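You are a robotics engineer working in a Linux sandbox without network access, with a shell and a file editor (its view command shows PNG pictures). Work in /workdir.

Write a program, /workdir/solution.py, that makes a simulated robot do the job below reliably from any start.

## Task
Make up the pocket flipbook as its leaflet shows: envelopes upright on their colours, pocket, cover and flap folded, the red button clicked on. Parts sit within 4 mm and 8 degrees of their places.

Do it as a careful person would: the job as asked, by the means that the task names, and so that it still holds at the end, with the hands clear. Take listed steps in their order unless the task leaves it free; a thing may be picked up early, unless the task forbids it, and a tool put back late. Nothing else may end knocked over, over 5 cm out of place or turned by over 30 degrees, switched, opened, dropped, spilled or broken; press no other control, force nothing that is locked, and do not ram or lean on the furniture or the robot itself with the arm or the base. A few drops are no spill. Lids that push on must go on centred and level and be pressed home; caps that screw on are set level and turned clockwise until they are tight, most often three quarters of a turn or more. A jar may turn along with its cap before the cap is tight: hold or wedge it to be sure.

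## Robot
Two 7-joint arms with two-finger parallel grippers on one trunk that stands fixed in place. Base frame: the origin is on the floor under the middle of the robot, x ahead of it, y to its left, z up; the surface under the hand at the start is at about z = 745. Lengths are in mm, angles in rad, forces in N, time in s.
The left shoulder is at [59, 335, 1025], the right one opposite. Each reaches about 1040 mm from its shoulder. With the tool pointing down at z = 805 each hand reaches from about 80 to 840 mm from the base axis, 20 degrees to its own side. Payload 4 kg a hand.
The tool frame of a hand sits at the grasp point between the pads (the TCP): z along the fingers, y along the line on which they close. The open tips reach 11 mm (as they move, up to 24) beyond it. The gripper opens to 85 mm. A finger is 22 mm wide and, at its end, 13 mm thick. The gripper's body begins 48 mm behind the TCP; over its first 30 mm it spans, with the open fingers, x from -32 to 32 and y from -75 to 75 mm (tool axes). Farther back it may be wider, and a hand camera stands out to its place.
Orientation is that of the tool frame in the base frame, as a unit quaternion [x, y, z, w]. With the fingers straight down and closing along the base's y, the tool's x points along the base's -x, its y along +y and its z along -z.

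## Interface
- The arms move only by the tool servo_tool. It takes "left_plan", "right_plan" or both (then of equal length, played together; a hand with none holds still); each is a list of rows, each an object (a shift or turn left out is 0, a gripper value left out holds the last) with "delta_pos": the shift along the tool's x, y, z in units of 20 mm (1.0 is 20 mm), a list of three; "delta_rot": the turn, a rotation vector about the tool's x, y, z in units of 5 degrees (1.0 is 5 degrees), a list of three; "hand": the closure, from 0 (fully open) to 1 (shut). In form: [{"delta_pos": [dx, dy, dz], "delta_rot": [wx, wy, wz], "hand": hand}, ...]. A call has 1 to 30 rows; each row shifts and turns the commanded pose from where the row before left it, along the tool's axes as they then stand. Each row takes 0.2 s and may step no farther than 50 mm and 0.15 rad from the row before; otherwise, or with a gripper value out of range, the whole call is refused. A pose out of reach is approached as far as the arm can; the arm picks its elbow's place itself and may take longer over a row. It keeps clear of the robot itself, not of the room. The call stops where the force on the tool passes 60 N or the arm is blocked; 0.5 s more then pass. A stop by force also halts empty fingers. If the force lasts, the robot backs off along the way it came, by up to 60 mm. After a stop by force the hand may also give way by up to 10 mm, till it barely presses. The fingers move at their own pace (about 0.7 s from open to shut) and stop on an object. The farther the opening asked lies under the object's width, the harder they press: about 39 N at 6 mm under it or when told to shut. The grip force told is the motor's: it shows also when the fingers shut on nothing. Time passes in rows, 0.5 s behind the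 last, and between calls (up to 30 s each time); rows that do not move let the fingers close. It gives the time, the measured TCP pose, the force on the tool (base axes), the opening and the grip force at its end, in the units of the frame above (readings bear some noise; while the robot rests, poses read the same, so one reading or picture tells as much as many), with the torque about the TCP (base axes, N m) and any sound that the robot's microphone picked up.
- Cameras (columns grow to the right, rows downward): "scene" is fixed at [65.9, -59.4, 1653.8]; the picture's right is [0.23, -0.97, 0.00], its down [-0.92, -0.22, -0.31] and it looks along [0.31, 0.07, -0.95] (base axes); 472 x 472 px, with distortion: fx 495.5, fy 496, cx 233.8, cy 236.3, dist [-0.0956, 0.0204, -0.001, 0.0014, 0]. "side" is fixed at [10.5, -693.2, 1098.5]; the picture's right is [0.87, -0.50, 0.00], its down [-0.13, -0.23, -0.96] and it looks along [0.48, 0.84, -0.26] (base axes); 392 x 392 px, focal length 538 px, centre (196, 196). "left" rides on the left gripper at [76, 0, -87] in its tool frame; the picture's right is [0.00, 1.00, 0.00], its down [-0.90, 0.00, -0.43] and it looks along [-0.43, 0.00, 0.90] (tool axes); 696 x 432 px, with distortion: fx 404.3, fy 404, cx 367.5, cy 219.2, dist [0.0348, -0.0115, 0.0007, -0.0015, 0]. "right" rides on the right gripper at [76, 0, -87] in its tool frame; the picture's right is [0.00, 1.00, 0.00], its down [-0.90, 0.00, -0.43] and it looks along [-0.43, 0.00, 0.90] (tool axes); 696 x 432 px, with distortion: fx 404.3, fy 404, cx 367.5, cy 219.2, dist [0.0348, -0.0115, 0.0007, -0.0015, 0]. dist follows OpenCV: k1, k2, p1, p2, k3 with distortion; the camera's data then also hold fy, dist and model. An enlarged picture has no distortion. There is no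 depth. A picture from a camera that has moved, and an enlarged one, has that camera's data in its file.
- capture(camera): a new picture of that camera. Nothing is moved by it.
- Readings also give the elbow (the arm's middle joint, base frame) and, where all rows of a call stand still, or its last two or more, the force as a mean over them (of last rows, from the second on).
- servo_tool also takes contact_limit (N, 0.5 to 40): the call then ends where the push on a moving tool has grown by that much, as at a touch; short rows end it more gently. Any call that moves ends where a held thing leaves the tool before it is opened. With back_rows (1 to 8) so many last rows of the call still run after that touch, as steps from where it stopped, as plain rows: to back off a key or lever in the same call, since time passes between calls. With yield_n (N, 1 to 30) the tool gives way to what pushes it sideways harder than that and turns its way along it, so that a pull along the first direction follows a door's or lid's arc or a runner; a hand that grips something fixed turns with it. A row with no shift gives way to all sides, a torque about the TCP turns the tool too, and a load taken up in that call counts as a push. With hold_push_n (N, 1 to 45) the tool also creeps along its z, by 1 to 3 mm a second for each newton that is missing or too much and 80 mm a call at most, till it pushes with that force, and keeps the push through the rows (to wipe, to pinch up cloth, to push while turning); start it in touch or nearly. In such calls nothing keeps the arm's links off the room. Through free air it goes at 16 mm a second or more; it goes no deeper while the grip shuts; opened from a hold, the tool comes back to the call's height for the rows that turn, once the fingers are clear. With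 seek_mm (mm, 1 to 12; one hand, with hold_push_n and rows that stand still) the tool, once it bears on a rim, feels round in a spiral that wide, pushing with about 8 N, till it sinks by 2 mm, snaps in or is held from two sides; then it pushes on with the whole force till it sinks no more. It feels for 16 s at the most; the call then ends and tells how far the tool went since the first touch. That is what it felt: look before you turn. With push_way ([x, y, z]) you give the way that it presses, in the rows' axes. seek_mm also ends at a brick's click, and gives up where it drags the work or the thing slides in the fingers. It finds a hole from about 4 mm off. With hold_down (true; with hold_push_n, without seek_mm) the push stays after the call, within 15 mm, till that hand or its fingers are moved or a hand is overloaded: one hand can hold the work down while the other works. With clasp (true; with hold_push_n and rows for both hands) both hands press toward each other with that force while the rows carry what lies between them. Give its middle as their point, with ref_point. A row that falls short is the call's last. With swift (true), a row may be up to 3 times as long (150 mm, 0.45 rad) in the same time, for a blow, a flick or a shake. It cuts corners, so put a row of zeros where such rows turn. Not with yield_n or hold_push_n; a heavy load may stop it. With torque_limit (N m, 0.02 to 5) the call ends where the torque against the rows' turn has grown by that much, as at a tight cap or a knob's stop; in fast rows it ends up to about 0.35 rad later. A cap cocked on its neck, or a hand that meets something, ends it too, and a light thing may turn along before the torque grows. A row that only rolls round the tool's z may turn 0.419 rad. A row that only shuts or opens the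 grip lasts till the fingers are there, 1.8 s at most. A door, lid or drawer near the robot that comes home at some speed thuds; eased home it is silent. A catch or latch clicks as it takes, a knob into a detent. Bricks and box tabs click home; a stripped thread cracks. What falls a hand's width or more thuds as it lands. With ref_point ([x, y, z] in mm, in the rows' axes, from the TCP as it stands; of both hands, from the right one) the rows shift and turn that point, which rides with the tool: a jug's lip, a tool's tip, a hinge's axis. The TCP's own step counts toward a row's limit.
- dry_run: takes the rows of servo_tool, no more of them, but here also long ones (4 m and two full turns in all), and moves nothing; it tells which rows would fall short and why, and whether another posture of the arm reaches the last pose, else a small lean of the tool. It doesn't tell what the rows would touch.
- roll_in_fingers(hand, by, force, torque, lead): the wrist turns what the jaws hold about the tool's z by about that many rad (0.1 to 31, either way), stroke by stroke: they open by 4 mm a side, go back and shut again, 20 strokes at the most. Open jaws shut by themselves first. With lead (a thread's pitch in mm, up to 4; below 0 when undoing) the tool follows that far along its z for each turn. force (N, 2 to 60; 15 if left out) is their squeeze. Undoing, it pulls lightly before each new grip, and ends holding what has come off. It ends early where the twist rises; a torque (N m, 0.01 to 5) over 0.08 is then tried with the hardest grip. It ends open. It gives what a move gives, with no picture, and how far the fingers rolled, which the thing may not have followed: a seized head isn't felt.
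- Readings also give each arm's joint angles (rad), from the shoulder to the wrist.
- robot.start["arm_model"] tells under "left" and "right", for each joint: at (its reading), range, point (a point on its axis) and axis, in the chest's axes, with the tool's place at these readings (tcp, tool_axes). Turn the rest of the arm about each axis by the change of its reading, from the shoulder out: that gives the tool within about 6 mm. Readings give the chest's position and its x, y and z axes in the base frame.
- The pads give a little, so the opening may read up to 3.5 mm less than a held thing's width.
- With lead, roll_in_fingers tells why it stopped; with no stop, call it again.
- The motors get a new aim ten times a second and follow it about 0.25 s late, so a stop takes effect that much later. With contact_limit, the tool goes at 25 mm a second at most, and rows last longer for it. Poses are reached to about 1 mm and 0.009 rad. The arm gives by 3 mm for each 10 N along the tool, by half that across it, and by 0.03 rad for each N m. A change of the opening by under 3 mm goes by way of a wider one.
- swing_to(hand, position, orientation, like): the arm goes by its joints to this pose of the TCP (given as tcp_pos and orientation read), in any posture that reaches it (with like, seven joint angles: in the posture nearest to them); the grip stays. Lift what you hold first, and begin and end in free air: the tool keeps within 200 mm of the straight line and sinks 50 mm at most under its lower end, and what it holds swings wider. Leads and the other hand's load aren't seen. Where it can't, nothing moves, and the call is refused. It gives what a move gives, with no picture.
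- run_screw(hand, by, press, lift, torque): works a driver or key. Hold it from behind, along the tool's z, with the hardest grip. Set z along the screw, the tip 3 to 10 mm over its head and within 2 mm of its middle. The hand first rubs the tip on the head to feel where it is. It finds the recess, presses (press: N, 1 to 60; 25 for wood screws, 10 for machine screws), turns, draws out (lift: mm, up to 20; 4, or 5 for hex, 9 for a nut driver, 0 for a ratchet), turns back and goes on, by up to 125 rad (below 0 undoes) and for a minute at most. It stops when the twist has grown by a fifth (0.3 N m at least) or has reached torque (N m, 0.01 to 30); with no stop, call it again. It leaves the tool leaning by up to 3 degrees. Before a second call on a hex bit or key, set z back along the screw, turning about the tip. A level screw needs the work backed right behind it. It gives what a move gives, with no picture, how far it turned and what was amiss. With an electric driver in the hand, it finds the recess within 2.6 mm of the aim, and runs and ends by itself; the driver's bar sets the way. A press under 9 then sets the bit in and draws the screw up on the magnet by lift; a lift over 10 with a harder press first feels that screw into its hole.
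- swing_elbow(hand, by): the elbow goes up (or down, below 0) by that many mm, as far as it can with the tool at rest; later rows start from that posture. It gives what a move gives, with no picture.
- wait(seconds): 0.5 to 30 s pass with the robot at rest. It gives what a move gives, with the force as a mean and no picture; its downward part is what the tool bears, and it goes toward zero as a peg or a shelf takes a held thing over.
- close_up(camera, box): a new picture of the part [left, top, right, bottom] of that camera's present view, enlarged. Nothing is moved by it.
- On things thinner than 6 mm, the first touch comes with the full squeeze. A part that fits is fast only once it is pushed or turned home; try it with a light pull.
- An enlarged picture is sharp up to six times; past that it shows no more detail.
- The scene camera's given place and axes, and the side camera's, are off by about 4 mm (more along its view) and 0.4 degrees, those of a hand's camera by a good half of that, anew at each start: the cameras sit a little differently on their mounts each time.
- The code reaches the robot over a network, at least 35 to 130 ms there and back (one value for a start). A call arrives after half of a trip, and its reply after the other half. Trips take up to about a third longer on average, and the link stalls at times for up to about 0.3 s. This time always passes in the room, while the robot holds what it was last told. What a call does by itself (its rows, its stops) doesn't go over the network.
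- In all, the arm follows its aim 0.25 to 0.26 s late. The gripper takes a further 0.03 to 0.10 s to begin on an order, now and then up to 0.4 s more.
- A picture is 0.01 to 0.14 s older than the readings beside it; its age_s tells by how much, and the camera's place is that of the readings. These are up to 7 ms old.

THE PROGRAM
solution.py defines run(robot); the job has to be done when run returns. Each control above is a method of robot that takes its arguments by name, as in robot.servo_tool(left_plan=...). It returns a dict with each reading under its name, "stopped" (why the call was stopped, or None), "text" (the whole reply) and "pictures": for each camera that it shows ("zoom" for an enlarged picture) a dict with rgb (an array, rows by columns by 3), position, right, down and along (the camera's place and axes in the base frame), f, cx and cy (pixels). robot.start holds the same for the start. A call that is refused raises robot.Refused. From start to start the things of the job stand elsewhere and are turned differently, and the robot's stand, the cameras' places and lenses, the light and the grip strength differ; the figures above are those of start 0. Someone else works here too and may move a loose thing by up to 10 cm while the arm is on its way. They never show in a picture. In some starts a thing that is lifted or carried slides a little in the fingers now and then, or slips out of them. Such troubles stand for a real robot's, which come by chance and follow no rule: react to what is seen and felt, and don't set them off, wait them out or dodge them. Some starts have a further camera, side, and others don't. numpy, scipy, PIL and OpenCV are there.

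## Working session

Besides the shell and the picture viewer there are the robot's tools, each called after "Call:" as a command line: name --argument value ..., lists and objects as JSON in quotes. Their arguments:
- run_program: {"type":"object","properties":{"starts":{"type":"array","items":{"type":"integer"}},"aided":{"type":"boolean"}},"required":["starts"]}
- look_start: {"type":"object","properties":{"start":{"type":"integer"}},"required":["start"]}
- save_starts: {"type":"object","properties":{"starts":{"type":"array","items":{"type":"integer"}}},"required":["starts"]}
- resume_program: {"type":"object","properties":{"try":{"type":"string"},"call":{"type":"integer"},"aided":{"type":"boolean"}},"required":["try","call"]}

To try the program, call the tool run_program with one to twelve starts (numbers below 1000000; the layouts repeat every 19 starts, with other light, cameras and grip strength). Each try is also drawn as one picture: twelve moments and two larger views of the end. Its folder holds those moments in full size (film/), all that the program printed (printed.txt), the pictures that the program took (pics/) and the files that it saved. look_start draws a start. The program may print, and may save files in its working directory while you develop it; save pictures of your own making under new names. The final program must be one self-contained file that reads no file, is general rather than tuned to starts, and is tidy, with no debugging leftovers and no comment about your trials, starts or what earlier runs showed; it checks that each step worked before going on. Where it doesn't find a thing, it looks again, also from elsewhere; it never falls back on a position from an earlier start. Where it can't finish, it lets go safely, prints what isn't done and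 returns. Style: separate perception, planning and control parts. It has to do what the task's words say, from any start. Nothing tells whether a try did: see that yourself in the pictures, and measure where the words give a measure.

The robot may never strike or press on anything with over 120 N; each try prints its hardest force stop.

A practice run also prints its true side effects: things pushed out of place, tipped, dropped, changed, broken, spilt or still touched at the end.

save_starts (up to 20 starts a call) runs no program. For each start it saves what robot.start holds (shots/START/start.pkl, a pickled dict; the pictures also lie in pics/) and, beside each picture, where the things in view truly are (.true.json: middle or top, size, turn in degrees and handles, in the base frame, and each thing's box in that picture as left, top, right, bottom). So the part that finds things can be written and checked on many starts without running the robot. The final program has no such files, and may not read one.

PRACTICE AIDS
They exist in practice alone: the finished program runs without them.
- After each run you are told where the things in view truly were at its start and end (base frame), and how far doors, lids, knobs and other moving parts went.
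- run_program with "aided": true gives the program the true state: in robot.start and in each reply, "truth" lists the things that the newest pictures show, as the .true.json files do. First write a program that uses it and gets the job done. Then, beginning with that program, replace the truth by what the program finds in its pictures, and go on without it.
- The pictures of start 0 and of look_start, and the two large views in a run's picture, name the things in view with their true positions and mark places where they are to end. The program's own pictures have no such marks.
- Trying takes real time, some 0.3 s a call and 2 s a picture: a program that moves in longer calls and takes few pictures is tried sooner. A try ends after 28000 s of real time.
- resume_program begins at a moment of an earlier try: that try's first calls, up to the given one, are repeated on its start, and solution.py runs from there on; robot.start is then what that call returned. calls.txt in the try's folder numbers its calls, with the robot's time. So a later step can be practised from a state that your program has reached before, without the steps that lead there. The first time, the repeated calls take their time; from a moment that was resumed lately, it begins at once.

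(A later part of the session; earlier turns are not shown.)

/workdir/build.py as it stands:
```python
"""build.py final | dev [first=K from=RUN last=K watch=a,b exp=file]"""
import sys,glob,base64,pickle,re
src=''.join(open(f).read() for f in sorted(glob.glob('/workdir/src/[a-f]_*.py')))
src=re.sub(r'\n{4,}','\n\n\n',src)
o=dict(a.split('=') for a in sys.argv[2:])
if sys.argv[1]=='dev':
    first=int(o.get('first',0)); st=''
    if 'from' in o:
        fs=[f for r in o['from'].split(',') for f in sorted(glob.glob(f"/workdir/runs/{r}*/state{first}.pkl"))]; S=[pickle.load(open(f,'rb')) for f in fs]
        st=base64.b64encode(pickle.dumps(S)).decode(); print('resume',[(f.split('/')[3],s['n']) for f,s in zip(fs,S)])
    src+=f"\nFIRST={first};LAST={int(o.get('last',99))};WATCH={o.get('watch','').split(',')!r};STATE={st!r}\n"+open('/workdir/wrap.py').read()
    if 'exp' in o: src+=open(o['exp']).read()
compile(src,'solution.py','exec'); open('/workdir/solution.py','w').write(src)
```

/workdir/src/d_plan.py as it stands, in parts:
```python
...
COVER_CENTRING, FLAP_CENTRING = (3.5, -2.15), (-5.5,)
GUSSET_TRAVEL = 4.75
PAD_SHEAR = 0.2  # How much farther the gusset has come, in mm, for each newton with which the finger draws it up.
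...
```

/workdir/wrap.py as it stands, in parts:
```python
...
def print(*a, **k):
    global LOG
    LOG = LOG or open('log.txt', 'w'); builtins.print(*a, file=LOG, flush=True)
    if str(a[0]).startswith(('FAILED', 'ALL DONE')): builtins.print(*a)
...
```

View /workdir/runs/128_start323/film.png

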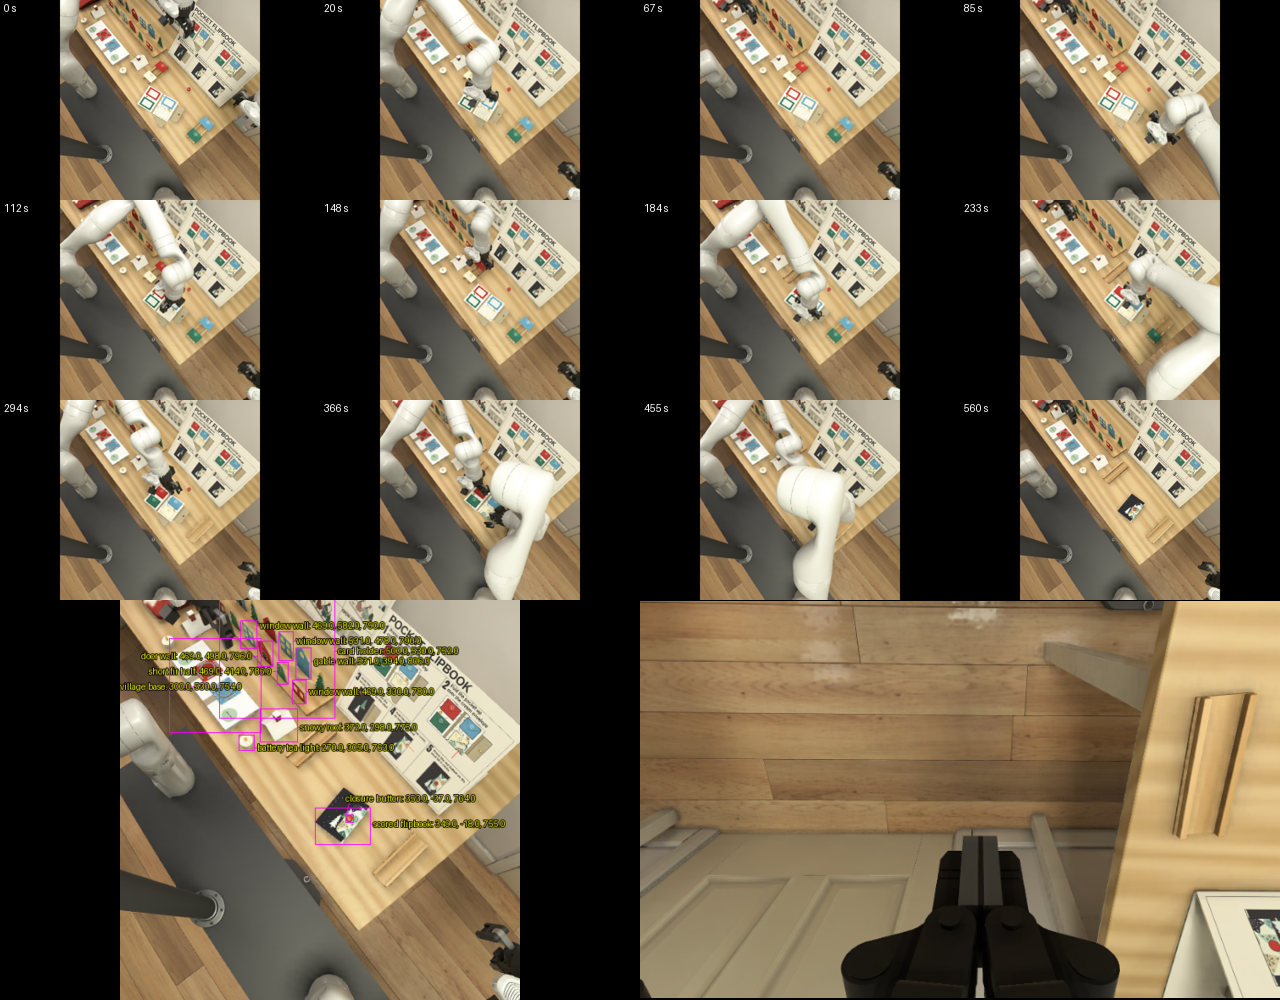

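```bash
cd /workdir && sed -i 's/^GUSSET_TRAVEL = 4.75/GUSSET_TRAVEL = 4.95/' src/d_plan.py && python build.py final && diff old/cand_128.py solution.py; cp solution.py old/cand_129.py
cat > /tmp/meas.py <<'E'
import numpy as np
def report(D):
  for k,(b,E,bt,h) in D.items():
    a=np.radians(b[2]); R=np.array([[np.cos(a),np.sin(a)],[-np.sin(a),np.cos(a)]])
    L=np.array([R@(np.array(e[:2])-b[:2]) for e in E])
    uc=-43-8.7*np.cos(np.radians(h[2]))+41.5
    W=np.array([[uc,31],[uc,-31],[0,31],[0,-31]]); h=np.array(h)
    print(k,np.round(np.linalg.norm(L-W,axis=1),1),[int((e[2]-b[2]+90)%180-90) for e in E],np.round(R@(np.array(bt)-b[:2]),1),'panels',np.round(h[::2]+h[1::2]-180,1),'worst crease',np.round(abs(h-90).max(),1))
E
cd /tmp && python - <<'E'
from meas import report
report({319:((433,-87,-98),[(464,-89,82),(402,-81,82),(466,-90,-97),(403,-83,-98)],(431,-106),(81.8,96.9,95.2,84.5,87,92)),
320:((430,-44,-100),[(460,-46,80),(400,-37,80),(460,-48,-100),(398,-37,-100)],(426,-63),(87.6,91.2,88.3,91.4,89.4,89.7)),
321:((437,-23,-104),[(468,-28,76),(408,-14,76),(468,-30,-103),(409,-15,-104)],(433,-41),(82.2,96.5,84,95.6,93.8,85.2)),
322:((353,-21,-95),[(385,-21,85),(321,-16,85),(384,-24,-95),(322,-17,-95)],(351,-40),(85.3,93.4,84.6,95.1,90.1,89)),
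323:((349,-18,-76),[(380,-9,104),(319,-25,104),(379,-11,-76),(320,-26,-76)],(353,-37),(105.1,73.4,86.9,92.8,88.7,90.3)),
324:((378,-26,-87),[(409,-23,93),(347,-26,93),(409,-22,-87),(348,-27,-87)],(379,-45),(89,89.8,92.3,87.4,88.4,90.7)),
325:((362,-36,-98),[(394,-39,82),(334,-30,82),(394,-41,-98),(331,-30,-98)],(360,-54),(77.6,101,86.6,93.1,88.2,90.8)),
326:((481,-60,-86),[(511,-54,94),(450,-60,94),(513,-57,-86),(451,-61,-86)],(482,-79),(88.6,90.3,88.2,91.5,82.1,96.8)),
327:((521,-48,-111),[(549,-58,68),(494,-36,69),(550,-60,-111),(493,-36,-112)],(514,-66),(94,84.7,91.1,88.6,92.6,86.4)),
328:((383,-29,-97),[(414,-31,83),(352,-24,83),(414,-32,-97),(352,-25,-97)],(380,-48),(93.2,85.5,91,88.7,89.3,89.8)),
329:((454,79,-66),[(482,92,114),(424,69,114),(483,91,-66),(426,65,-66)],(461,62),(88.7,90.1,94.9,84.8,86.6,92.4)),
330:((371,67,-111),[(402,57,69),(343,81,69),(401,56,-111),(343,78,-111)],(364,49),(84.8,93.9,88.1,91.5,90,89.1))})
E
```

```text
916c916
< GUSSET_TRAVEL = 4.75
---
> GUSSET_TRAVEL = 4.95
319 [1.6 1.1 2.7 0.8] [0, 0, 1, 0] [19.1  0.7] panels [-1.3 -0.3 -1. ] worst crease 8.2
320 [1.9 0.3 1.5 2.2] [0, 0, 0, 0] [19.4 -0.6] panels [-1.2 -0.3 -0.9] worst crease 2.4
321 [0.4 1.  1.  2.1] [0, 0, 1, 0] [18.4  0.5] panels [-1.3 -0.4 -1. ] worst crease 7.8
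322 [1.  1.3 0.3 1.3] [0, 0, 0, 0] [19.1 -0.3] panels [-1.3 -0.3 -0.9] worst crease 5.4
323 [1.5 1.5 0.5 1.2] [0, 0, 0, 0] [19.4 -0.7] panels [-1.5 -0.3 -1. ] worst crease 16.6
324 [0.3 0.5 2.4 1.1] [0, 0, 0, 0] [19.  0.] panels [-1.2 -0.3 -0.9] worst crease 2.6
325 [1.2 2.4 1.5 1.7] [0, 0, 0, 0] [18.1  0.5] panels [-1.4 -0.3 -1. ] worst crease 12.4
326 [2.2 0.4 1.4 1.5] [0, 0, 0, 0] [19.  -0.3] panels [-1.1 -0.3 -1.1] worst crease 7.9
327 [1.4 1.5 0.9 1.3] [-1, 0, 0, -1] [19.3 -0.1] panels [-1.3 -0.3 -1. ] worst crease 5.3
328 [0.4 0.4 0.8 0.3] [0, 0, 0, 0] [19.2 -0.7] panels [-1.3 -0.3 -0.9] worst crease 4.5
329 [0.3 2.4 0.9 1.4] [0, 0, 0, 0] [18.4 -0.5] panels [-1.2 -0.3 -1. ] worst crease 5.2
330 [1.5 1.3 1.1 0.9] [0, 0, 0, 0] [19.3 -0.1] panels [-1.3 -0.4 -0.9] worst crease 5.2
```

Call:
run_program --starts '[331,332,333,334,335,336,337,338,339,340]'

```text
start 331: the program ran to its end; ended at 687 s after 336 calls; force stops 0; side effects: none; picture: runs/129_start331/film.png
truly, at the start (base frame, mm): scored flipbook middle [342.0, -61.0, 755.0], turned -105.0 degrees; hook-backed envelope middle [364.0, 118.0, 759.0], turned -103.0 degrees; hook-backed envelope middle [304.0, -246.0, 759.0], turned -89.0 degrees; hook-backed envelope middle [390.0, -245.0, 759.0], turned -89.0 degrees; hook-backed envelope middle [280.0, 137.0, 759.0], turned -103.0 degrees; closure button middle [303.0, -178.0, 751.0], turned -86.0 degrees; pocket flipbook leaflet middle [636.0, -38.0, 878.0], turned -86.0 degrees; tall fir half middle [531.0, 260.0, 797.0], turned -90.0 degrees; window wall middle [469.0, 280.0, 780.0], turned -90.0 degrees; scored flipbook cover middle [366.0, 29.0, 751.0], turned to 6.9 degrees (shut 90.0, open 0.0); snowy roof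 middle [372.0, 248.0, 775.0], turned -90.0 degrees; gable wall middle [531.0, 344.0, 806.0], turned -90.0 degrees; scored flipbook spine middle [354.0, -15.0, 746.0], turned to -0.0 degrees (shut 90.0, open 0.0); envelope rest middle [322.0, 128.0, 751.0], turned -13.0 degrees; envelope rest middle [347.0, -246.0, 751.0], turned 1.0 degrees; short fir half middle [469.0, 364.0, 785.0], turned -90.0 degrees
truly, at the end (base frame, mm): scored flipbook middle [381.0, -59.0, 755.0], turned -98.0 degrees; hook-backed envelope middle [412.0, -63.0, 753.0], turned 82.0 degrees; hook-backed envelope middle [350.0, -54.0, 753.0], turned 82.0 degrees; hook-backed envelope middle [413.0, -64.0, 748.0], turned -99.0 degrees; hook-backed envelope middle [352.0, -55.0, 748.0], turned -98.0 degrees; closure button middle [378.0, -78.0, 764.0], turned -47.0 degrees; door wall middle [469.0, 448.0, 796.0], turned -90.0 degrees; village base middle [300.0, 480.0, 754.0], turned -90.0 degrees; short fir half middle [469.0, 364.0, 785.0], turned -90.0 degrees; window wall middle [469.0, 532.0, 790.0], turned -90.0 degrees; window wall middle [531.0, 428.0, 790.0], turned -90.0 degrees; gable wall middle [531.0, 344.0, 806.0], turned -90.0 degrees; snowy roof middle [372.0, 248.0, 775.0], turned -90.0 degrees; window wall middle [469.0, 280.0, 780.0], turned -90.0 degrees; gable wall middle [531.0, 512.0, 796.0], turned -90.0 degrees; card holder middle [500.0, 480.0, 752.0], turned -90.0 degrees
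truly, parts that move: scored flipbook cover turns from 90 (shut) to 0 (open) degrees: 6.9 at the start, 2.5 to 93.9 on the way, 86.5 at the end; scored flipbook spine turns from 90 (shut) to 0 (open) degrees: -0 at the start, -3.2 to 99.9 on the way, 93.2 at the end; scored flipbook gusset turns from 90 (shut) to 0 (open) degrees: -0 at the start, -0 to 107.7 on the way, 104.5 at the end; scored flipbook pocket turns from 90 (shut) to 0 (open) degrees: 20 at the start, -2.9 to 96.8 on the way, 74.2 at the end; scored flipbook wing turns from 90 (shut) to 0 (open) degrees: -0 at the start, -2.8 to 106.5 on the way, 82.2 at the end; scored flipbook closure flap turns from 90 (shut) to 0 (open) degrees: 22 at the start, -0.3 to 98.7 on the way, 96.7 at the end
The flipbook is made up.

start 332: the program ran to its end; ended at 550 s after 282 calls; force stops 0; side effects: none; picture: runs/129_start332/film.png
truly, at the start (base frame, mm): scored flipbook middle [387.0, 105.0, 755.0], turned -99.0 degrees; hook-backed envelope middle [419.0, 290.0, 759.0], turned -99.0 degrees; hook-backed envelope middle [325.0, -104.0, 759.0], turned -74.0 degrees; hook-backed envelope middle [408.0, -80.0, 759.0], turned -74.0 degrees; hook-backed envelope middle [334.0, 304.0, 759.0], turned -99.0 degrees; closure button middle [489.0, 64.0, 751.0], turned -100.0 degrees; gable wall middle [581.0, 494.0, 806.0], turned -90.0 degrees; window wall middle [519.0, 430.0, 780.0], turned -90.0 degrees; short fir half middle [519.0, 514.0, 785.0], turned -90.0 degrees; tall fir half middle [581.0, 410.0, 797.0], turned -90.0 degrees; snowy roof middle [422.0, 398.0, 775.0], turned -90.0 degrees; door wall middle [519.0, 598.0, 796.0], turned -90.0 degrees; scored flipbook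 closure flap middle [376.0, 35.0, 752.0], turned to 22.0 degrees (shut 90.0, open 0.0); window wall middle [581.0, 578.0, 790.0], turned -90.0 degrees; envelope rest middle [366.0, -92.0, 751.0], turned 16.0 degrees; scored flipbook wing middle [379.0, 57.0, 746.0], turned to -0.0 degrees (shut 90.0, open 0.0)
truly, at the end (base frame, mm): scored flipbook middle [383.0, 97.0, 755.0], turned -99.0 degrees; hook-backed envelope middle [414.0, 93.0, 753.0], turned 81.0 degrees; hook-backed envelope middle [353.0, 102.0, 753.0], turned 82.0 degrees; hook-backed envelope middle [415.0, 93.0, 748.0], turned -99.0 degrees; hook-backed envelope middle [353.0, 101.0, 748.0], turned -98.0 degrees; closure button middle [380.0, 78.0, 764.0], turned -64.0 degrees; snowy roof middle [422.0, 398.0, 775.0], turned -90.0 degrees; battery tea light middle [320.0, 405.0, 763.0], turned -90.0 degrees; window wall middle [519.0, 430.0, 780.0], turned -90.0 degrees; envelope rest middle [376.0, 297.0, 751.0], turned -9.0 degrees; short fir half middle [519.0, 514.0, 785.0], turned -90.0 degrees; village base middle [350.0, 630.0, 754.0], turned -90.0 degrees; gable wall middle [581.0, 494.0, 806.0], turned -90.0 degrees; door wall middle [519.0, 598.0, 796.0], turned -90.0 degrees; tall fir half middle [581.0, 410.0, 797.0], turned -90.0 degrees; window wall middle [581.0, 578.0, 790.0], turned -90.0 degrees
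truly, parts that move: scored flipbook closure flap turns from 90 (shut) to 0 (open) degrees: 22 at the start, -0.2 to 90.5 on the way, 87.5 at the end; scored flipbook wing turns from 90 (shut) to 0 (open) degrees: -0 at the start, -1.6 to 102.5 on the way, 91.5 at the end; scored flipbook spine turns from 90 (shut) to 0 (open) degrees: -0 at the start, -3.2 to 99.9 on the way, 92.7 at the end; scored flipbook gusset turns from 90 (shut) to 0 (open) degrees: -0 at the start, -0 to 99 on the way, 91 at the end; scored flipbook cover turns from 90 (shut) to 0 (open) degrees: 6.9 at the start, 2.9 to 96 on the way, 87 at the end; scored flipbook pocket turns from 90 (shut) to 0 (open) degrees: 20 at the start, 5 to 98.4 on the way, 87.8 at the end
The flipbook is made up.

start 333: the program ran to its end; ended at 540 s after 284 calls; force stops 0; side effects: none; picture: runs/129_start333/film.png
truly, at the start (base frame, mm): scored flipbook middle [428.0, 43.0, 755.0], turned -67.0 degrees; hook-backed envelope middle [527.0, 235.0, 759.0], turned -103.0 degrees; hook-backed envelope middle [409.0, -123.0, 759.0], turned -86.0 degrees; hook-backed envelope middle [495.0, -117.0, 759.0], turned -86.0 degrees; hook-backed envelope middle [443.0, 255.0, 759.0], turned -103.0 degrees; closure button middle [338.0, -78.0, 751.0], turned -162.0 degrees; envelope rest middle [485.0, 245.0, 751.0], turned -13.0 degrees; snowy roof middle [472.0, 348.0, 775.0], turned -90.0 degrees; window wall middle [569.0, 380.0, 780.0], turned -90.0 degrees; tall fir half middle [631.0, 360.0, 797.0], turned -90.0 degrees; scored flipbook cover middle [393.0, 129.0, 751.0], turned to 6.9 degrees (shut 90.0, open 0.0); envelope rest middle [452.0, -120.0, 751.0], turned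 4.0 degrees; scored flipbook closure flap middle [455.0, -22.0, 752.0], turned to 22.0 degrees (shut 90.0, open 0.0); scored flipbook spine middle [410.0, 87.0, 746.0], turned to -0.0 degrees (shut 90.0, open 0.0); battery tea light middle [370.0, 355.0, 763.0], turned -90.0 degrees; scored flipbook wing middle [447.0, -2.0, 746.0], turned to -0.0 degrees (shut 90.0, open 0.0)
truly, at the end (base frame, mm): scored flipbook middle [430.0, 40.0, 755.0], turned -68.0 degrees; hook-backed envelope middle [457.0, 54.0, 753.0], turned 113.0 degrees; hook-backed envelope middle [401.0, 30.0, 753.0], turned 112.0 degrees; hook-backed envelope middle [459.0, 53.0, 748.0], turned -68.0 degrees; hook-backed envelope middle [401.0, 28.0, 748.0], turned -67.0 degrees; closure button middle [437.0, 23.0, 764.0], turned -170.0 degrees; battery tea light middle [370.0, 355.0, 763.0], turned -90.0 degrees; snowy roof middle [472.0, 348.0, 775.0], turned -90.0 degrees; village base middle [400.0, 580.0, 754.0], turned -90.0 degrees; short fir half middle [569.0, 464.0, 785.0], turned -90.0 degrees; window wall middle [569.0, 380.0, 780.0], turned -90.0 degrees; door wall middle [569.0, 548.0, 796.0], turned -90.0 degrees; envelope rest middle [485.0, 245.0, 751.0], turned -13.0 degrees; gable wall middle [631.0, 444.0, 806.0], turned -90.0 degrees; window wall middle [569.0, 632.0, 790.0], turned -90.0 degrees; tall fir half middle [631.0, 360.0, 797.0], turned -90.0 degrees
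truly, parts that move: scored flipbook cover turns from 90 (shut) to 0 (open) degrees: 6.9 at the start, 2.8 to 93.4 on the way, 89.5 at the end; scored flipbook closure flap turns from 90 (shut) to 0 (open) degrees: 22 at the start, -0.2 to 92.5 on the way, 89.5 at the end; scored flipbook spine turns from 90 (shut) to 0 (open) degrees: -0 at the start, -3.2 to 99.9 on the way, 90.2 at the end; scored flipbook wing turns from 90 (shut) to 0 (open) degrees: -0 at the start, -2 to 105.5 on the way, 89.6 at the end; scored flipbook pocket turns from 90 (shut) to 0 (open) degrees: 20 at the start, 3.7 to 98.1 on the way, 76.3 at the end; scored flipbook gusset turns from 90 (shut) to 0 (open) degrees: -0 at the start, -0 to 110.1 on the way, 102.3 at the end
The flipbook is made up.

start 334: the program ran to its end; ended at 654 s after 299 calls; force stops 0; side effects: none; picture: runs/129_start334/film.png
truly, at the start (base frame, mm): scored flipbook middle [373.0, -65.0, 755.0], turned -92.0 degrees; hook-backed envelope middle [446.0, 160.0, 759.0], turned -91.0 degrees; hook-backed envelope middle [263.0, -203.0, 759.0], turned -93.0 degrees; hook-backed envelope middle [349.0, -208.0, 759.0], turned -93.0 degrees; hook-backed envelope middle [360.0, 162.0, 759.0], turned -91.0 degrees; closure button middle [480.0, 88.0, 751.0], turned -111.0 degrees; tall fir half middle [531.0, 310.0, 797.0], turned -90.0 degrees; window wall middle [469.0, 330.0, 780.0], turned -90.0 degrees; pocket flipbook leaflet middle [658.0, 9.0, 878.0], turned -76.0 degrees; envelope rest middle [403.0, 161.0, 751.0], turned -1.0 degrees; gable wall middle [531.0, 394.0, 806.0], turned -90.0 degrees; snowy roof middle [372.0, 298.0, 775.0], turned -90.0 degrees; scored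 flipbook closure flap middle [370.0, -135.0, 752.0], turned to 22.0 degrees (shut 90.0, open 0.0); short fir half middle [469.0, 414.0, 785.0], turned -90.0 degrees; scored flipbook cover middle [375.0, 29.0, 751.0], turned to 6.9 degrees (shut 90.0, open 0.0); scored flipbook wing middle [371.0, -113.0, 746.0], turned to -0.0 degrees (shut 90.0, open 0.0)
truly, at the end (base frame, mm): scored flipbook middle [375.0, -45.0, 755.0], turned -92.0 degrees; hook-backed envelope middle [406.0, -43.0, 753.0], turned 88.0 degrees; hook-backed envelope middle [345.0, -43.0, 753.0], turned 88.0 degrees; hook-backed envelope middle [407.0, -46.0, 748.0], turned -92.0 degrees; hook-backed envelope middle [345.0, -45.0, 748.0], turned -92.0 degrees; closure button middle [374.0, -64.0, 764.0], turned -107.0 degrees; door wall middle [469.0, 498.0, 796.0], turned -90.0 degrees; short fir half middle [469.0, 414.0, 785.0], turned -90.0 degrees; snowy roof middle [372.0, 298.0, 775.0], turned -90.0 degrees; village base middle [300.0, 530.0, 754.0], turned -90.0 degrees; window wall middle [469.0, 330.0, 780.0], turned -90.0 degrees; gable wall middle [531.0, 394.0, 806.0], turned -90.0 degrees; battery tea light middle [270.0, 305.0, 763.0], turned -90.0 degrees; window wall middle [469.0, 582.0, 790.0], turned -90.0 degrees; window wall middle [531.0, 478.0, 790.0], turned -90.0 degrees; tall fir half middle [531.0, 310.0, 797.0], turned -90.0 degrees
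truly, parts that move: scored flipbook closure flap turns from 90 (shut) to 0 (open) degrees: 22 at the start, -0.2 to 90.7 on the way, 87.8 at the end; scored flipbook cover turns from 90 (shut) to 0 (open) degrees: 6.9 at the start, 2.8 to 98.4 on the way, 87.6 at the end; scored flipbook wing turns from 90 (shut) to 0 (open) degrees: -0 at the start, -1.7 to 98 on the way, 91.3 at the end; scored flipbook spine turns from 90 (shut) to 0 (open) degrees: -0 at the start, -3.2 to 99.9 on the way, 92 at the end; scored flipbook gusset turns from 90 (shut) to 0 (open) degrees: -0 at the start, -0 to 95.3 on the way, 90.7 at the end; scored flipbook pocket turns from 90 (shut) to 0 (open) degrees: 20 at the start, 7.9 to 100.2 on the way, 88.1 at the end
The flipbook is made up.

start 335: the program ran to its end; ended at 552 s after 288 calls; force stops 0; side effects: none; picture: runs/129_start335/film.png
truly, at the start (base frame, mm): scored flipbook middle [481.0, -29.0, 755.0], turned -109.0 degrees; hook-backed envelope middle [483.0, 156.0, 759.0], turned -87.0 degrees; hook-backed envelope middle [431.0, -257.0, 759.0], turned -75.0 degrees; hook-backed envelope middle [514.0, -235.0, 759.0], turned -75.0 degrees; hook-backed envelope middle [397.0, 151.0, 759.0], turned -87.0 degrees; closure button middle [338.0, 53.0, 751.0], turned -123.0 degrees; snowy roof middle [472.0, 248.0, 775.0], turned -90.0 degrees; window wall middle [569.0, 280.0, 780.0], turned -90.0 degrees; tall fir half middle [631.0, 260.0, 797.0], turned -90.0 degrees; envelope rest middle [440.0, 153.0, 751.0], turned 3.0 degrees; scored flipbook cover middle [511.0, 60.0, 751.0], turned to 6.9 degrees (shut 90.0, open 0.0); envelope rest middle [472.0, -246.0, 751.0], turned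 15.0 degrees; scored flipbook spine middle [496.0, 16.0, 746.0], turned to -0.0 degrees (shut 90.0, open 0.0); gable wall middle [631.0, 344.0, 806.0], turned -90.0 degrees; battery tea light middle [370.0, 255.0, 763.0], turned -90.0 degrees; short fir half middle [569.0, 364.0, 785.0], turned -90.0 degrees
truly, at the end (base frame, mm): scored flipbook middle [479.0, -34.0, 755.0], turned -109.0 degrees; hook-backed envelope middle [510.0, -41.0, 753.0], turned 71.0 degrees; hook-backed envelope middle [450.0, -21.0, 753.0], turned 71.0 degrees; hook-backed envelope middle [510.0, -45.0, 748.0], turned -109.0 degrees; hook-backed envelope middle [449.0, -24.0, 748.0], turned -109.0 degrees; closure button middle [472.0, -52.0, 764.0], turned 143.0 degrees; village base middle [400.0, 480.0, 754.0], turned -90.0 degrees; battery tea light middle [370.0, 255.0, 763.0], turned -90.0 degrees; door wall middle [569.0, 448.0, 796.0], turned -90.0 degrees; snowy roof middle [472.0, 248.0, 775.0], turned -90.0 degrees; short fir half middle [569.0, 364.0, 785.0], turned -90.0 degrees; window wall middle [569.0, 532.0, 790.0], turned -90.0 degrees; envelope rest middle [472.0, -246.0, 751.0], turned 15.0 degrees; window wall middle [569.0, 280.0, 780.0], turned -90.0 degrees; window wall middle [631.0, 428.0, 790.0], turned -90.0 degrees; gable wall middle [631.0, 344.0, 806.0], turned -90.0 degrees
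truly, parts that move: scored flipbook cover turns from 90 (shut) to 0 (open) degrees: 6.9 at the start, 2.9 to 99.9 on the way, 98.8 at the end; scored flipbook spine turns from 90 (shut) to 0 (open) degrees: -0 at the start, -3.2 to 99.8 on the way, 80.8 at the end; scored flipbook closure flap turns from 90 (shut) to 0 (open) degrees: 22 at the start, -0 to 89.4 on the way, 86.6 at the end; scored flipbook wing turns from 90 (shut) to 0 (open) degrees: -0 at the start, -2 to 105.8 on the way, 92.4 at the end; scored flipbook gusset turns from 90 (shut) to 0 (open) degrees: -0 at the start, -0 to 97 on the way, 94.4 at the end; scored flipbook pocket turns from 90 (shut) to 0 (open) degrees: 20 at the start, 2.6 to 97.7 on the way, 84.3 at the end
The flipbook is made up.

start 336: the program ran to its end; ended at 667 s after 319 calls; force stops 0; side effects: none; picture: runs/129_start336/film.png
truly, at the start (base frame, mm): scored flipbook middle [381.0, -88.0, 755.0], turned -74.0 degrees; hook-backed envelope middle [397.0, 87.0, 759.0], turned -91.0 degrees; hook-backed envelope middle [323.0, -283.0, 759.0], turned -106.0 degrees; hook-backed envelope middle [405.0, -306.0, 759.0], turned -106.0 degrees; hook-backed envelope middle [311.0, 88.0, 759.0], turned -91.0 degrees; closure button middle [279.0, -41.0, 751.0], turned -109.0 degrees; pocket flipbook leaflet middle [626.0, -107.0, 878.0], turned -87.0 degrees; envelope rest middle [364.0, -294.0, 751.0], turned -16.0 degrees; tall fir half middle [531.0, 210.0, 797.0], turned -90.0 degrees; scored flipbook closure flap middle [401.0, -156.0, 752.0], turned to 22.0 degrees (shut 90.0, open 0.0); window wall middle [469.0, 230.0, 780.0], turned -90.0 degrees; scored flipbook wing middle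 [395.0, -135.0, 746.0], turned to -0.0 degrees (shut 90.0, open 0.0); gable wall middle [531.0, 294.0, 806.0], turned -90.0 degrees; snowy roof middle [372.0, 198.0, 775.0], turned -90.0 degrees; scored flipbook cover middle [355.0, 1.0, 751.0], turned to 6.9 degrees (shut 90.0, open 0.0); envelope rest middle [354.0, 87.0, 751.0], turned -1.0 degrees
truly, at the end (base frame, mm): scored flipbook middle [412.0, -94.0, 755.0], turned -94.0 degrees; hook-backed envelope middle [444.0, -95.0, 753.0], turned 87.0 degrees; hook-backed envelope middle [383.0, -91.0, 753.0], turned 87.0 degrees; hook-backed envelope middle [445.0, -96.0, 748.0], turned -94.0 degrees; hook-backed envelope middle [383.0, -92.0, 748.0], turned -93.0 degrees; closure button middle [411.0, -113.0, 764.0], turned 83.0 degrees; village base middle [300.0, 430.0, 754.0], turned -90.0 degrees; door wall middle [469.0, 398.0, 796.0], turned -90.0 degrees; window wall middle [469.0, 482.0, 790.0], turned -90.0 degrees; short fir half middle [469.0, 314.0, 785.0], turned -90.0 degrees; envelope rest middle [364.0, -294.0, 751.0], turned -16.0 degrees; gable wall middle [531.0, 462.0, 796.0], turned -90.0 degrees; window wall middle [531.0, 378.0, 790.0], turned -90.0 degrees; card holder middle [500.0, 430.0, 752.0], turned -90.0 degrees; gable wall middle [531.0, 294.0, 806.0], turned -90.0 degrees; tall fir half middle [531.0, 546.0, 796.0], turned -90.0 degrees
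truly, parts that move: scored flipbook closure flap turns from 90 (shut) to 0 (open) degrees: 22 at the start, -0.2 to 98.9 on the way, 96.8 at the end; scored flipbook wing turns from 90 (shut) to 0 (open) degrees: -0 at the start, -1.9 to 98.1 on the way, 82.1 at the end; scored flipbook cover turns from 90 (shut) to 0 (open) degrees: 6.9 at the start, -0.7 to 91.1 on the way, 84.3 at the end; scored flipbook spine turns from 90 (shut) to 0 (open) degrees: -0 at the start, -3.2 to 102.1 on the way, 95.4 at the end; scored flipbook gusset turns from 90 (shut) to 0 (open) degrees: -0 at the start, -0 to 100.4 on the way, 95.9 at the end; scored flipbook pocket turns from 90 (shut) to 0 (open) degrees: 20 at the start, 5.2 to 99 on the way, 83 at the end
The flipbook is made up.

start 337: the program ran to its end; ended at 631 s after 297 calls; force stops 0; side effects: none; picture: runs/129_start337/film.png
truly, at the start (base frame, mm): scored flipbook middle [382.0, -55.0, 755.0], turned -86.0 degrees; hook-backed envelope middle [420.0, 162.0, 759.0], turned -96.0 degrees; hook-backed envelope middle [269.0, -161.0, 759.0], turned -114.0 degrees; hook-backed envelope middle [347.0, -196.0, 759.0], turned -114.0 degrees; hook-backed envelope middle [335.0, 170.0, 759.0], turned -96.0 degrees; closure button middle [237.0, 56.0, 751.0], turned -135.0 degrees; pocket flipbook leaflet middle [661.0, -1.0, 878.0], turned -102.0 degrees; tall fir half middle [531.0, 310.0, 797.0], turned -90.0 degrees; window wall middle [469.0, 330.0, 780.0], turned -90.0 degrees; envelope rest middle [378.0, 166.0, 751.0], turned -6.0 degrees; snowy roof middle [372.0, 298.0, 775.0], turned -90.0 degrees; gable wall middle [531.0, 394.0, 806.0], turned -90.0 degrees; scored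 flipbook cover middle [376.0, 38.0, 751.0], turned to 6.9 degrees (shut 90.0, open 0.0); scored flipbook closure flap middle [387.0, -125.0, 752.0], turned to 22.0 degrees (shut 90.0, open 0.0); scored flipbook spine middle [379.0, -8.0, 746.0], turned to -0.0 degrees (shut 90.0, open 0.0); envelope rest middle [308.0, -179.0, 751.0], turned -24.0 degrees
truly, at the end (base frame, mm): scored flipbook middle [381.0, -53.0, 755.0], turned -86.0 degrees; hook-backed envelope middle [414.0, -49.0, 753.0], turned 94.0 degrees; hook-backed envelope middle [351.0, -54.0, 753.0], turned 94.0 degrees; hook-backed envelope middle [413.0, -50.0, 748.0], turned -86.0 degrees; hook-backed envelope middle [350.0, -55.0, 748.0], turned -86.0 degrees; closure button middle [383.0, -72.0, 764.0], turned 138.0 degrees; door wall middle [469.0, 498.0, 796.0], turned -90.0 degrees; short fir half middle [469.0, 414.0, 785.0], turned -90.0 degrees; snowy roof middle [372.0, 298.0, 775.0], turned -90.0 degrees; village base middle [300.0, 530.0, 754.0], turned -90.0 degrees; window wall middle [469.0, 330.0, 780.0], turned -90.0 degrees; battery tea light middle [270.0, 305.0, 763.0], turned -90.0 degrees; gable wall middle [531.0, 394.0, 806.0], turned -90.0 degrees; window wall middle [469.0, 582.0, 790.0], turned -90.0 degrees; window wall middle [531.0, 478.0, 790.0], turned -90.0 degrees; tall fir half middle [531.0, 310.0, 797.0], turned -90.0 degrees
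truly, parts that move: scored flipbook cover turns from 90 (shut) to 0 (open) degrees: 6.9 at the start, 2.8 to 94.1 on the way, 82.9 at the end; scored flipbook closure flap turns from 90 (shut) to 0 (open) degrees: 22 at the start, -0.3 to 94.3 on the way, 90.6 at the end; scored flipbook spine turns from 90 (shut) to 0 (open) degrees: -0 at the start, -3.2 to 99.9 on the way, 96.7 at the end; scored flipbook wing turns from 90 (shut) to 0 (open) degrees: -0 at the start, -2.2 to 98 on the way, 88.4 at the end; scored flipbook gusset turns from 90 (shut) to 0 (open) degrees: -0 at the start, -0 to 102.6 on the way, 97 at the end; scored flipbook pocket turns from 90 (shut) to 0 (open) degrees: 20 at the start, 6.2 to 97.4 on the way, 81.8 at the end
The flipbook is made up.

start 338: the program ran to its end; ended at 335 s after 98 calls; force stops 0; side effects: none; picture: runs/129_start338/film.png
truly, at the start (base frame, mm): scored flipbook middle [430.0, -76.0, 755.0], turned -97.0 degrees; hook-backed envelope middle [520.0, 108.0, 759.0], turned -87.0 degrees; hook-backed envelope middle [309.0, -249.0, 759.0], turned -97.0 degrees; hook-backed envelope middle [394.0, -259.0, 759.0], turned -97.0 degrees; hook-backed envelope middle [434.0, 103.0, 759.0], turned -87.0 degrees; closure button middle [529.0, -309.0, 751.0], turned 77.0 degrees; tall fir half middle [581.0, 210.0, 797.0], turned -90.0 degrees; window wall middle [519.0, 230.0, 780.0], turned -90.0 degrees; envelope rest middle [477.0, 105.0, 751.0], turned 3.0 degrees; snowy roof middle [422.0, 198.0, 775.0], turned -90.0 degrees; gable wall middle [581.0, 294.0, 806.0], turned -90.0 degrees; scored flipbook cover middle [442.0, 16.0, 751.0], turned to 6.9 degrees (shut 90.0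, open 0.0); short fir half middle [519.0, 314.0, 785.0], turned -90.0 degrees; pocket flipbook leaflet middle [670.0, -72.0, 878.0], turned -91.0 degrees; scored flipbook spine middle [436.0, -29.0, 746.0], turned to -0.0 degrees (shut 90.0, open 0.0); battery tea light middle [320.0, 205.0, 763.0], turned -90.0 degrees
truly, at the end (base frame, mm): scored flipbook middle [430.0, -76.0, 755.0], turned -97.0 degrees; hook-backed envelope middle [520.0, 108.0, 759.0], turned -87.0 degrees; hook-backed envelope middle [309.0, -249.0, 759.0], turned -97.0 degrees; hook-backed envelope middle [394.0, -259.0, 759.0], turned -97.0 degrees; hook-backed envelope middle [434.0, 103.0, 759.0], turned -87.0 degrees; closure button middle [618.0, -315.0, 751.0], turned 70.0 degrees; village base middle [350.0, 430.0, 754.0], turned -90.0 degrees; door wall middle [519.0, 398.0, 796.0], turned -90.0 degrees; window wall middle [519.0, 482.0, 790.0], turned -90.0 degrees; envelope rest middle [352.0, -254.0, 751.0], turned -7.0 degrees; short fir half middle [519.0, 314.0, 785.0], turned -90.0 degrees; gable wall middle [581.0, 462.0, 796.0], turned -90.0 degrees; window wall middle [581.0, 378.0, 790.0], turned -90.0 degrees; card holder middle [550.0, 430.0, 752.0], turned -90.0 degrees; battery tea light middle [320.0, 205.0, 763.0], turned -90.0 degrees; snowy roof middle [422.0, 198.0, 775.0], turned -90.0 degrees
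truly, parts that move: scored flipbook cover turns from 90 (shut) to 0 (open) degrees: 6.9 at the start, 6.9 to 6.9 on the way, 6.9 at the end; scored flipbook spine turns from 90 (shut) to 0 (open) degrees: -0 at the start, -0 to -0 on the way, -0 at the end; scored flipbook closure flap turns from 90 (shut) to 0 (open) degrees: 22 at the start, 22 to 22 on the way, 22 at the end; scored flipbook gusset turns from 90 (shut) to 0 (open) degrees: -0 at the start, -0 to -0 on the way, -0 at the end; scored flipbook wing turns from 90 (shut) to 0 (open) degrees: -0 at the start, -0 to -0 on the way, -0 at the end; scored flipbook pocket turns from 90 (shut) to 0 (open) degrees: 20 at the start, 20 to 20 on the way, 20 at the end
Stopped, as the hand did not get over the button. Not done: making room, the red envelope, the cream envelope, the blue envelope, the green envelope, the pocket, the cover, the flap, the button, the last check.

start 339: the program ran to its end; ended at 574 s after 292 calls; force stops 0; side effects: none; picture: runs/129_start339/film.png
truly, at the start (base frame, mm): scored flipbook middle [429.0, -41.0, 755.0], turned -100.0 degrees; hook-backed envelope middle [398.0, 151.0, 759.0], turned -88.0 degrees; hook-backed envelope middle [331.0, -211.0, 759.0], turned -110.0 degrees; hook-backed envelope middle [412.0, -240.0, 759.0], turned -110.0 degrees; hook-backed envelope middle [312.0, 148.0, 759.0], turned -88.0 degrees; closure button middle [368.0, -125.0, 751.0], turned 73.0 degrees; pocket flipbook leaflet middle [629.0, -63.0, 878.0], turned -86.0 degrees; scored flipbook closure flap middle [417.0, -110.0, 752.0], turned to 22.0 degrees (shut 90.0, open 0.0); envelope rest middle [372.0, -226.0, 751.0], turned -20.0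 degrees; scored flipbook wing middle [420.0, -89.0, 746.0], turned to -0.0 degrees (shut 90.0, open 0.0); snowy roof middle [422.0, 248.0, 775.0], turned -90.0 degrees; scored flipbook cover middle [444.0, 51.0, 751.0], turned to 6.9 degrees (shut 90.0, open 0.0); envelope rest middle [355.0, 150.0, 751.0], turned 2.0 degrees; window wall middle [519.0, 280.0, 780.0], turned -90.0 degrees; scored flipbook spine middle [437.0, 6.0, 746.0], turned to -0.0 degrees (shut 90.0, open 0.0); tall fir half middle [581.0, 260.0, 797.0], turned -90.0 degrees
truly, at the end (base frame, mm): scored flipbook middle [429.0, -43.0, 755.0], turned -101.0 degrees; hook-backed envelope middle [460.0, -46.0, 753.0], turned 79.0 degrees; hook-backed envelope middle [400.0, -36.0, 753.0], turned 80.0 degrees; hook-backed envelope middle [461.0, -48.0, 748.0], turned -101.0 degrees; hook-backed envelope middle [399.0, -37.0, 748.0], turned -100.0 degrees; closure button middle [426.0, -62.0, 764.0], turned 4.0 degrees; village base middle [350.0, 480.0, 754.0], turned -90.0 degrees; door wall middle [519.0, 448.0, 796.0], turned -90.0 degrees; short fir half middle [519.0, 364.0, 785.0], turned -90.0 degrees; window wall middle [519.0, 532.0, 790.0], turned -90.0 degrees; battery tea light middle [320.0, 255.0, 763.0], turned -90.0 degrees; snowy roof middle [422.0, 248.0, 775.0], turned -90.0 degrees; window wall middle [519.0, 280.0, 780.0], turned -90.0 degrees; window wall middle [581.0, 428.0, 790.0], turned -90.0 degrees; envelope rest middle [372.0, -226.0, 751.0], turned -20.0 degrees; gable wall middle [581.0, 344.0, 806.0], turned -90.0 degrees
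truly, parts that move: scored flipbook closure flap turns from 90 (shut) to 0 (open) degrees: 22 at the start, -0.2 to 90.2 on the way, 86.2 at the end; scored flipbook wing turns from 90 (shut) to 0 (open) degrees: -0 at the start, -1.4 to 107.3 on the way, 92.8 at the end; scored flipbook cover turns from 90 (shut) to 0 (open) degrees: 6.9 at the start, 2.8 to 97.9 on the way, 93.6 at the end; scored flipbook spine turns from 90 (shut) to 0 (open) degrees: -0 at the start, -3.2 to 99.9 on the way, 86.1 at the end; scored flipbook gusset turns from 90 (shut) to 0 (open) degrees: -0 at the start, -0 to 88 on the way, 81.9 at the end; scored flipbook pocket turns from 90 (shut) to 0 (open) degrees: 20 at the start, 15.2 to 98.4 on the way, 96.8 at the end
The flipbook is made up.

start 340: the program ran to its end; ended at 550 s after 298 calls; force stops 0; side effects: none; picture: runs/129_start340/film.png
truly, at the start (base frame, mm): scored flipbook middle [437.0, -16.0, 755.0], turned -104.0 degrees; hook-backed envelope middle [440.0, 177.0, 759.0], turned -70.0 degrees; hook-backed envelope middle [452.0, -202.0, 759.0], turned -75.0 degrees; hook-backed envelope middle [535.0, -180.0, 759.0], turned -75.0 degrees; hook-backed envelope middle [360.0, 147.0, 759.0], turned -70.0 degrees; closure button middle [317.0, -11.0, 751.0], turned 150.0 degrees; scored flipbook cover middle [459.0, 75.0, 751.0], turned to 6.9 degrees (shut 90.0, open 0.0); envelope rest middle [400.0, 162.0, 751.0], turned 20.0 degrees; envelope rest middle [493.0, -191.0, 751.0], turned 15.0 degrees; scored flipbook spine middle [448.0, 31.0, 746.0], turned to -0.0 degrees (shut 90.0, open 0.0); snowy roof middle [472.0, 298.0, 775.0], turned -90.0 degrees; scored flipbook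 gusset middle [376.0, -1.0, 746.0], turned to -0.0 degrees (shut 90.0, open 0.0); scored flipbook closure flap middle [420.0, -84.0, 752.0], turned to 22.0 degrees (shut 90.0, open 0.0); scored flipbook pocket middle [358.0, -8.0, 751.0], turned to 20.0 degrees (shut 90.0, open 0.0); scored flipbook wing middle [425.0, -63.0, 746.0], turned to -0.0 degrees (shut 90.0, open 0.0); battery tea light middle [370.0, 305.0, 763.0], turned -90.0 degrees
truly, at the end (base frame, mm): scored flipbook middle [434.0, -21.0, 755.0], turned -103.0 degrees; hook-backed envelope middle [465.0, -28.0, 753.0], turned 77.0 degrees; hook-backed envelope middle [405.0, -12.0, 753.0], turned 77.0 degrees; hook-backed envelope middle [464.0, -28.0, 748.0], turned -103.0 degrees; hook-backed envelope middle [405.0, -14.0, 748.0], turned -103.0 degrees; closure button middle [430.0, -40.0, 764.0], turned 108.0 degrees; village base middle [400.0, 530.0, 754.0], turned -90.0 degrees; battery tea light middle [370.0, 305.0, 763.0], turned -90.0 degrees; snowy roof middle [472.0, 298.0, 775.0], turned -90.0 degrees; door wall middle [569.0, 498.0, 796.0], turned -90.0 degrees; short fir half middle [569.0, 414.0, 785.0], turned -90.0 degrees; window wall middle [569.0, 330.0, 780.0], turned -90.0 degrees; window wall middle [569.0, 582.0, 790.0], turned -90.0 degrees; gable wall middle [631.0, 394.0, 806.0], turned -90.0 degrees; window wall middle [631.0, 478.0, 790.0], turned -90.0 degrees; envelope rest middle [400.0, 162.0, 751.0], turned 20.0 degrees
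truly, parts that move: scored flipbook cover turns from 90 (shut) to 0 (open) degrees: 6.9 at the start, 2.9 to 91.3 on the way, 85.3 at the end; scored flipbook spine turns from 90 (shut) to 0 (open) degrees: -0 at the start, -3.2 to 99.9 on the way, 94.4 at the end; scored flipbook gusset turns from 90 (shut) to 0 (open) degrees: -0 at the start, -0 to 88.3 on the way, 85.2 at the end; scored flipbook closure flap turns from 90 (shut) to 0 (open) degrees: 22 at the start, -0.1 to 94.6 on the way, 92.7 at the end; scored flipbook pocket turns from 90 (shut) to 0 (open) degrees: 20 at the start, 7.9 to 97.5 on the way, 93.6 at the end; scored flipbook wing turns from 90 (shut) to 0 (open) degrees: -0 at the start, -1.8 to 103.4 on the way, 86.3 at the end
The flipbook is made up.
```

```bash
cd /tmp && python - <<'E'
from meas import report
report({331:((381,-59,-98),[(412,-63,82),(350,-54,82),(413,-64,-99),(352,-55,-98)],(378,-78),(104.5,74.2,93.2,86.5,82.2,96.7)),
332:((383,97,-99),[(414,93,81),(353,102,82),(415,93,-99),(353,101,-98)],(380,78),(91,87.8,92.7,87,91.5,87.5)),
333:((430,40,-68),[(457,54,113),(401,30,112),(459,53,-68),(401,28,-67)],(437,23),(102.3,76.3,90.2,89.5,89.6,89.5)),
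334:((375,-45,-92),[(406,-43,88),(345,-43,88),(407,-46,-92),(345,-45,-92)],(374,-64),(90.7,88.1,92,87.6,91.3,87.8)),
335:((479,-34,-109),[(510,-41,71),(450,-21,71),(510,-45,-109),(449,-24,-109)],(472,-52),(94.4,84.3,80.8,98.8,92.4,86.6)),
336:((412,-94,-94),[(444,-95,87),(383,-91,87),(445,-96,-94),(383,-92,-93)],(411,-113),(95.9,83,95.4,84.3,82.1,96.8)),
337:((381,-53,-86),[(414,-49,94),(351,-54,94),(413,-50,-86),(350,-55,-86)],(383,-72),(97,81.8,96.7,82.9,88.4,90.6)),
339:((429,-43,-101),[(460,-46,79),(400,-36,80),(461,-48,-101),(399,-37,-100)],(426,-62),(81.9,96.8,86.1,93.6,92.8,86.2)),
340:((434,-21,-103),[(465,-28,77),(405,-12,77),(464,-28,-103),(405,-14,-103)],(430,-40),(85.2,93.6,94.4,85.3,86.3,92.7))})
E
cd /workdir; cmp solution.py old/cand_129.py && echo "solution = last run"; awk 'length>120' solution.py | wc -l; ls runs/129_start338/pics | grep png | tr '\n' ' '
```

```text
331 [0.7 0.5 1.5 1.7] [0, 0, -1, 0] [19.2 -0.3] panels [-1.3 -0.3 -1.1] worst crease 15.8
332 [0.3 1.  1.6 1.1] [0, 1, 0, 1] [19.2  0. ] panels [-1.2 -0.3 -1. ] worst crease 3.0
333 [1.6 0.4 1.4 0.5] [1, 0, 0, 1] [18.4  0.1] panels [-1.4 -0.3 -0.9] worst crease 13.7
334 [1.9 1.  1.  1.5] [0, 0, 0, 0] [19.  -0.3] panels [-1.2 -0.4 -0.9] worst crease 2.4
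335 [0.8 0.7 1.9 0.7] [0, 0, 0, 0] [19.3 -0.8] panels [-1.3 -0.4 -1. ] worst crease 9.2
336 [1.1 1.9 2.1 1.9] [1, 1, 0, 1] [19.   0.3] panels [-1.1 -0.3 -1.1] worst crease 7.9
337 [2.5 1.2 1.4 0.2] [0, 0, 0, 0] [19.1  0.7] panels [-1.2 -0.4 -1. ] worst crease 8.2
339 [0.9 1.4 1.8 0.4] [0, 1, 0, 1] [19.2  0.7] panels [-1.3 -0.3 -1. ] worst crease 8.1
340 [1.  1.6 0.2 1.2] [0, 0, 0, 0] [19.4  0.4] panels [-1.2 -0.3 -1. ] worst crease 4.8
solution = last run
0
000_left.png 000_right.png 000_scene.png 000_side.png 004_scene.png 007_left.png 009_left.png 012_left.png 017_right.png 019_right.png 022_right.png 025_scene.png 028_left.png 030_left.png 034_right.png 036_right.png 039_right.png 043_right.png 045_right.png 050_right.png 055_right.png 061_right.png 067_right.png 073_right.png 079_right.png 085_right.png 091_right.png 097_right.png 103_right.png 109_right.png 115_right.png 121_right.png 
```

View /workdir/runs/129_start338/film.png

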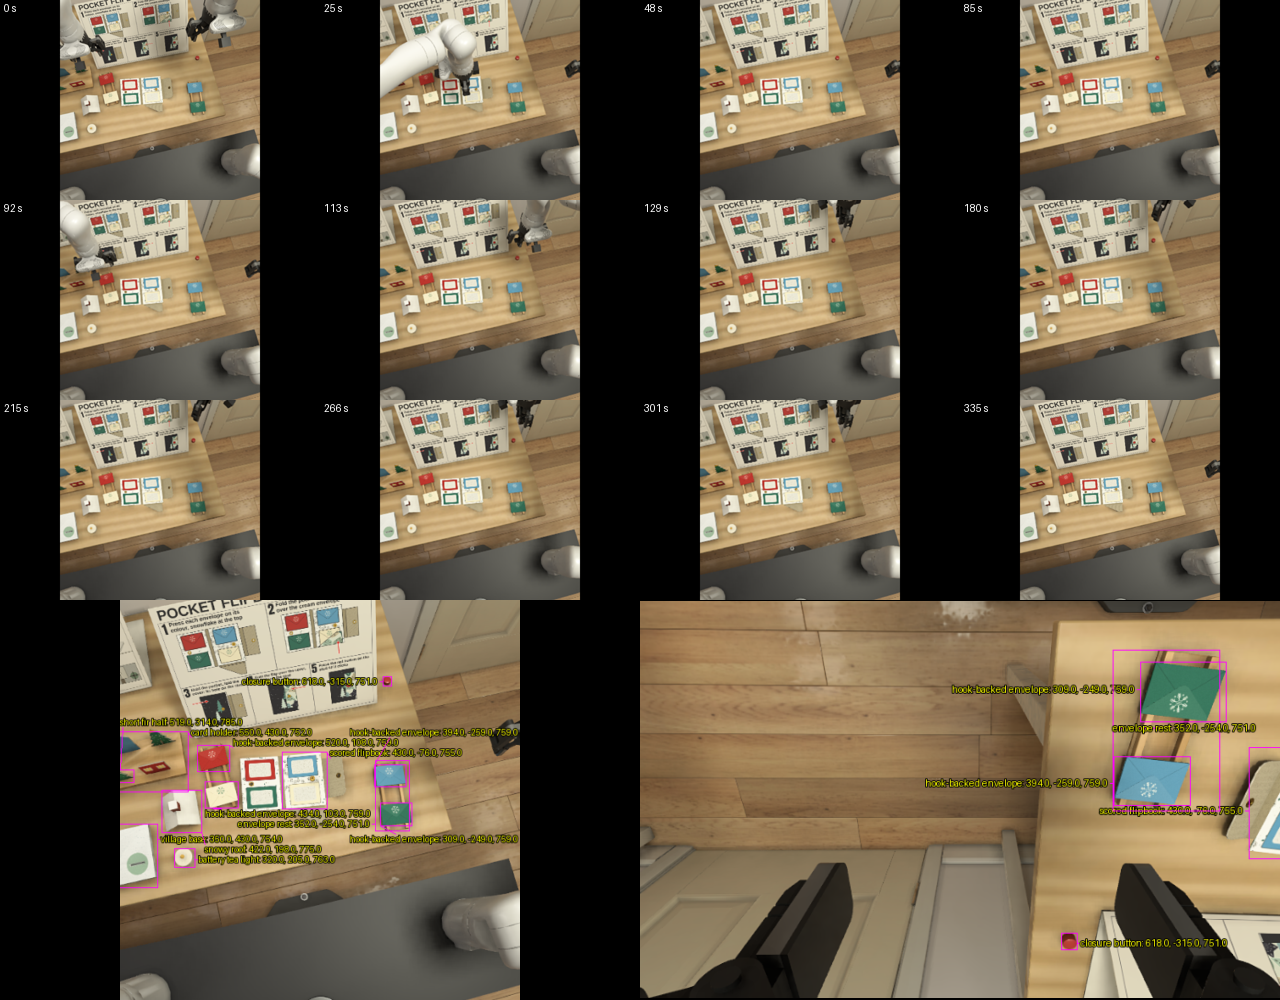

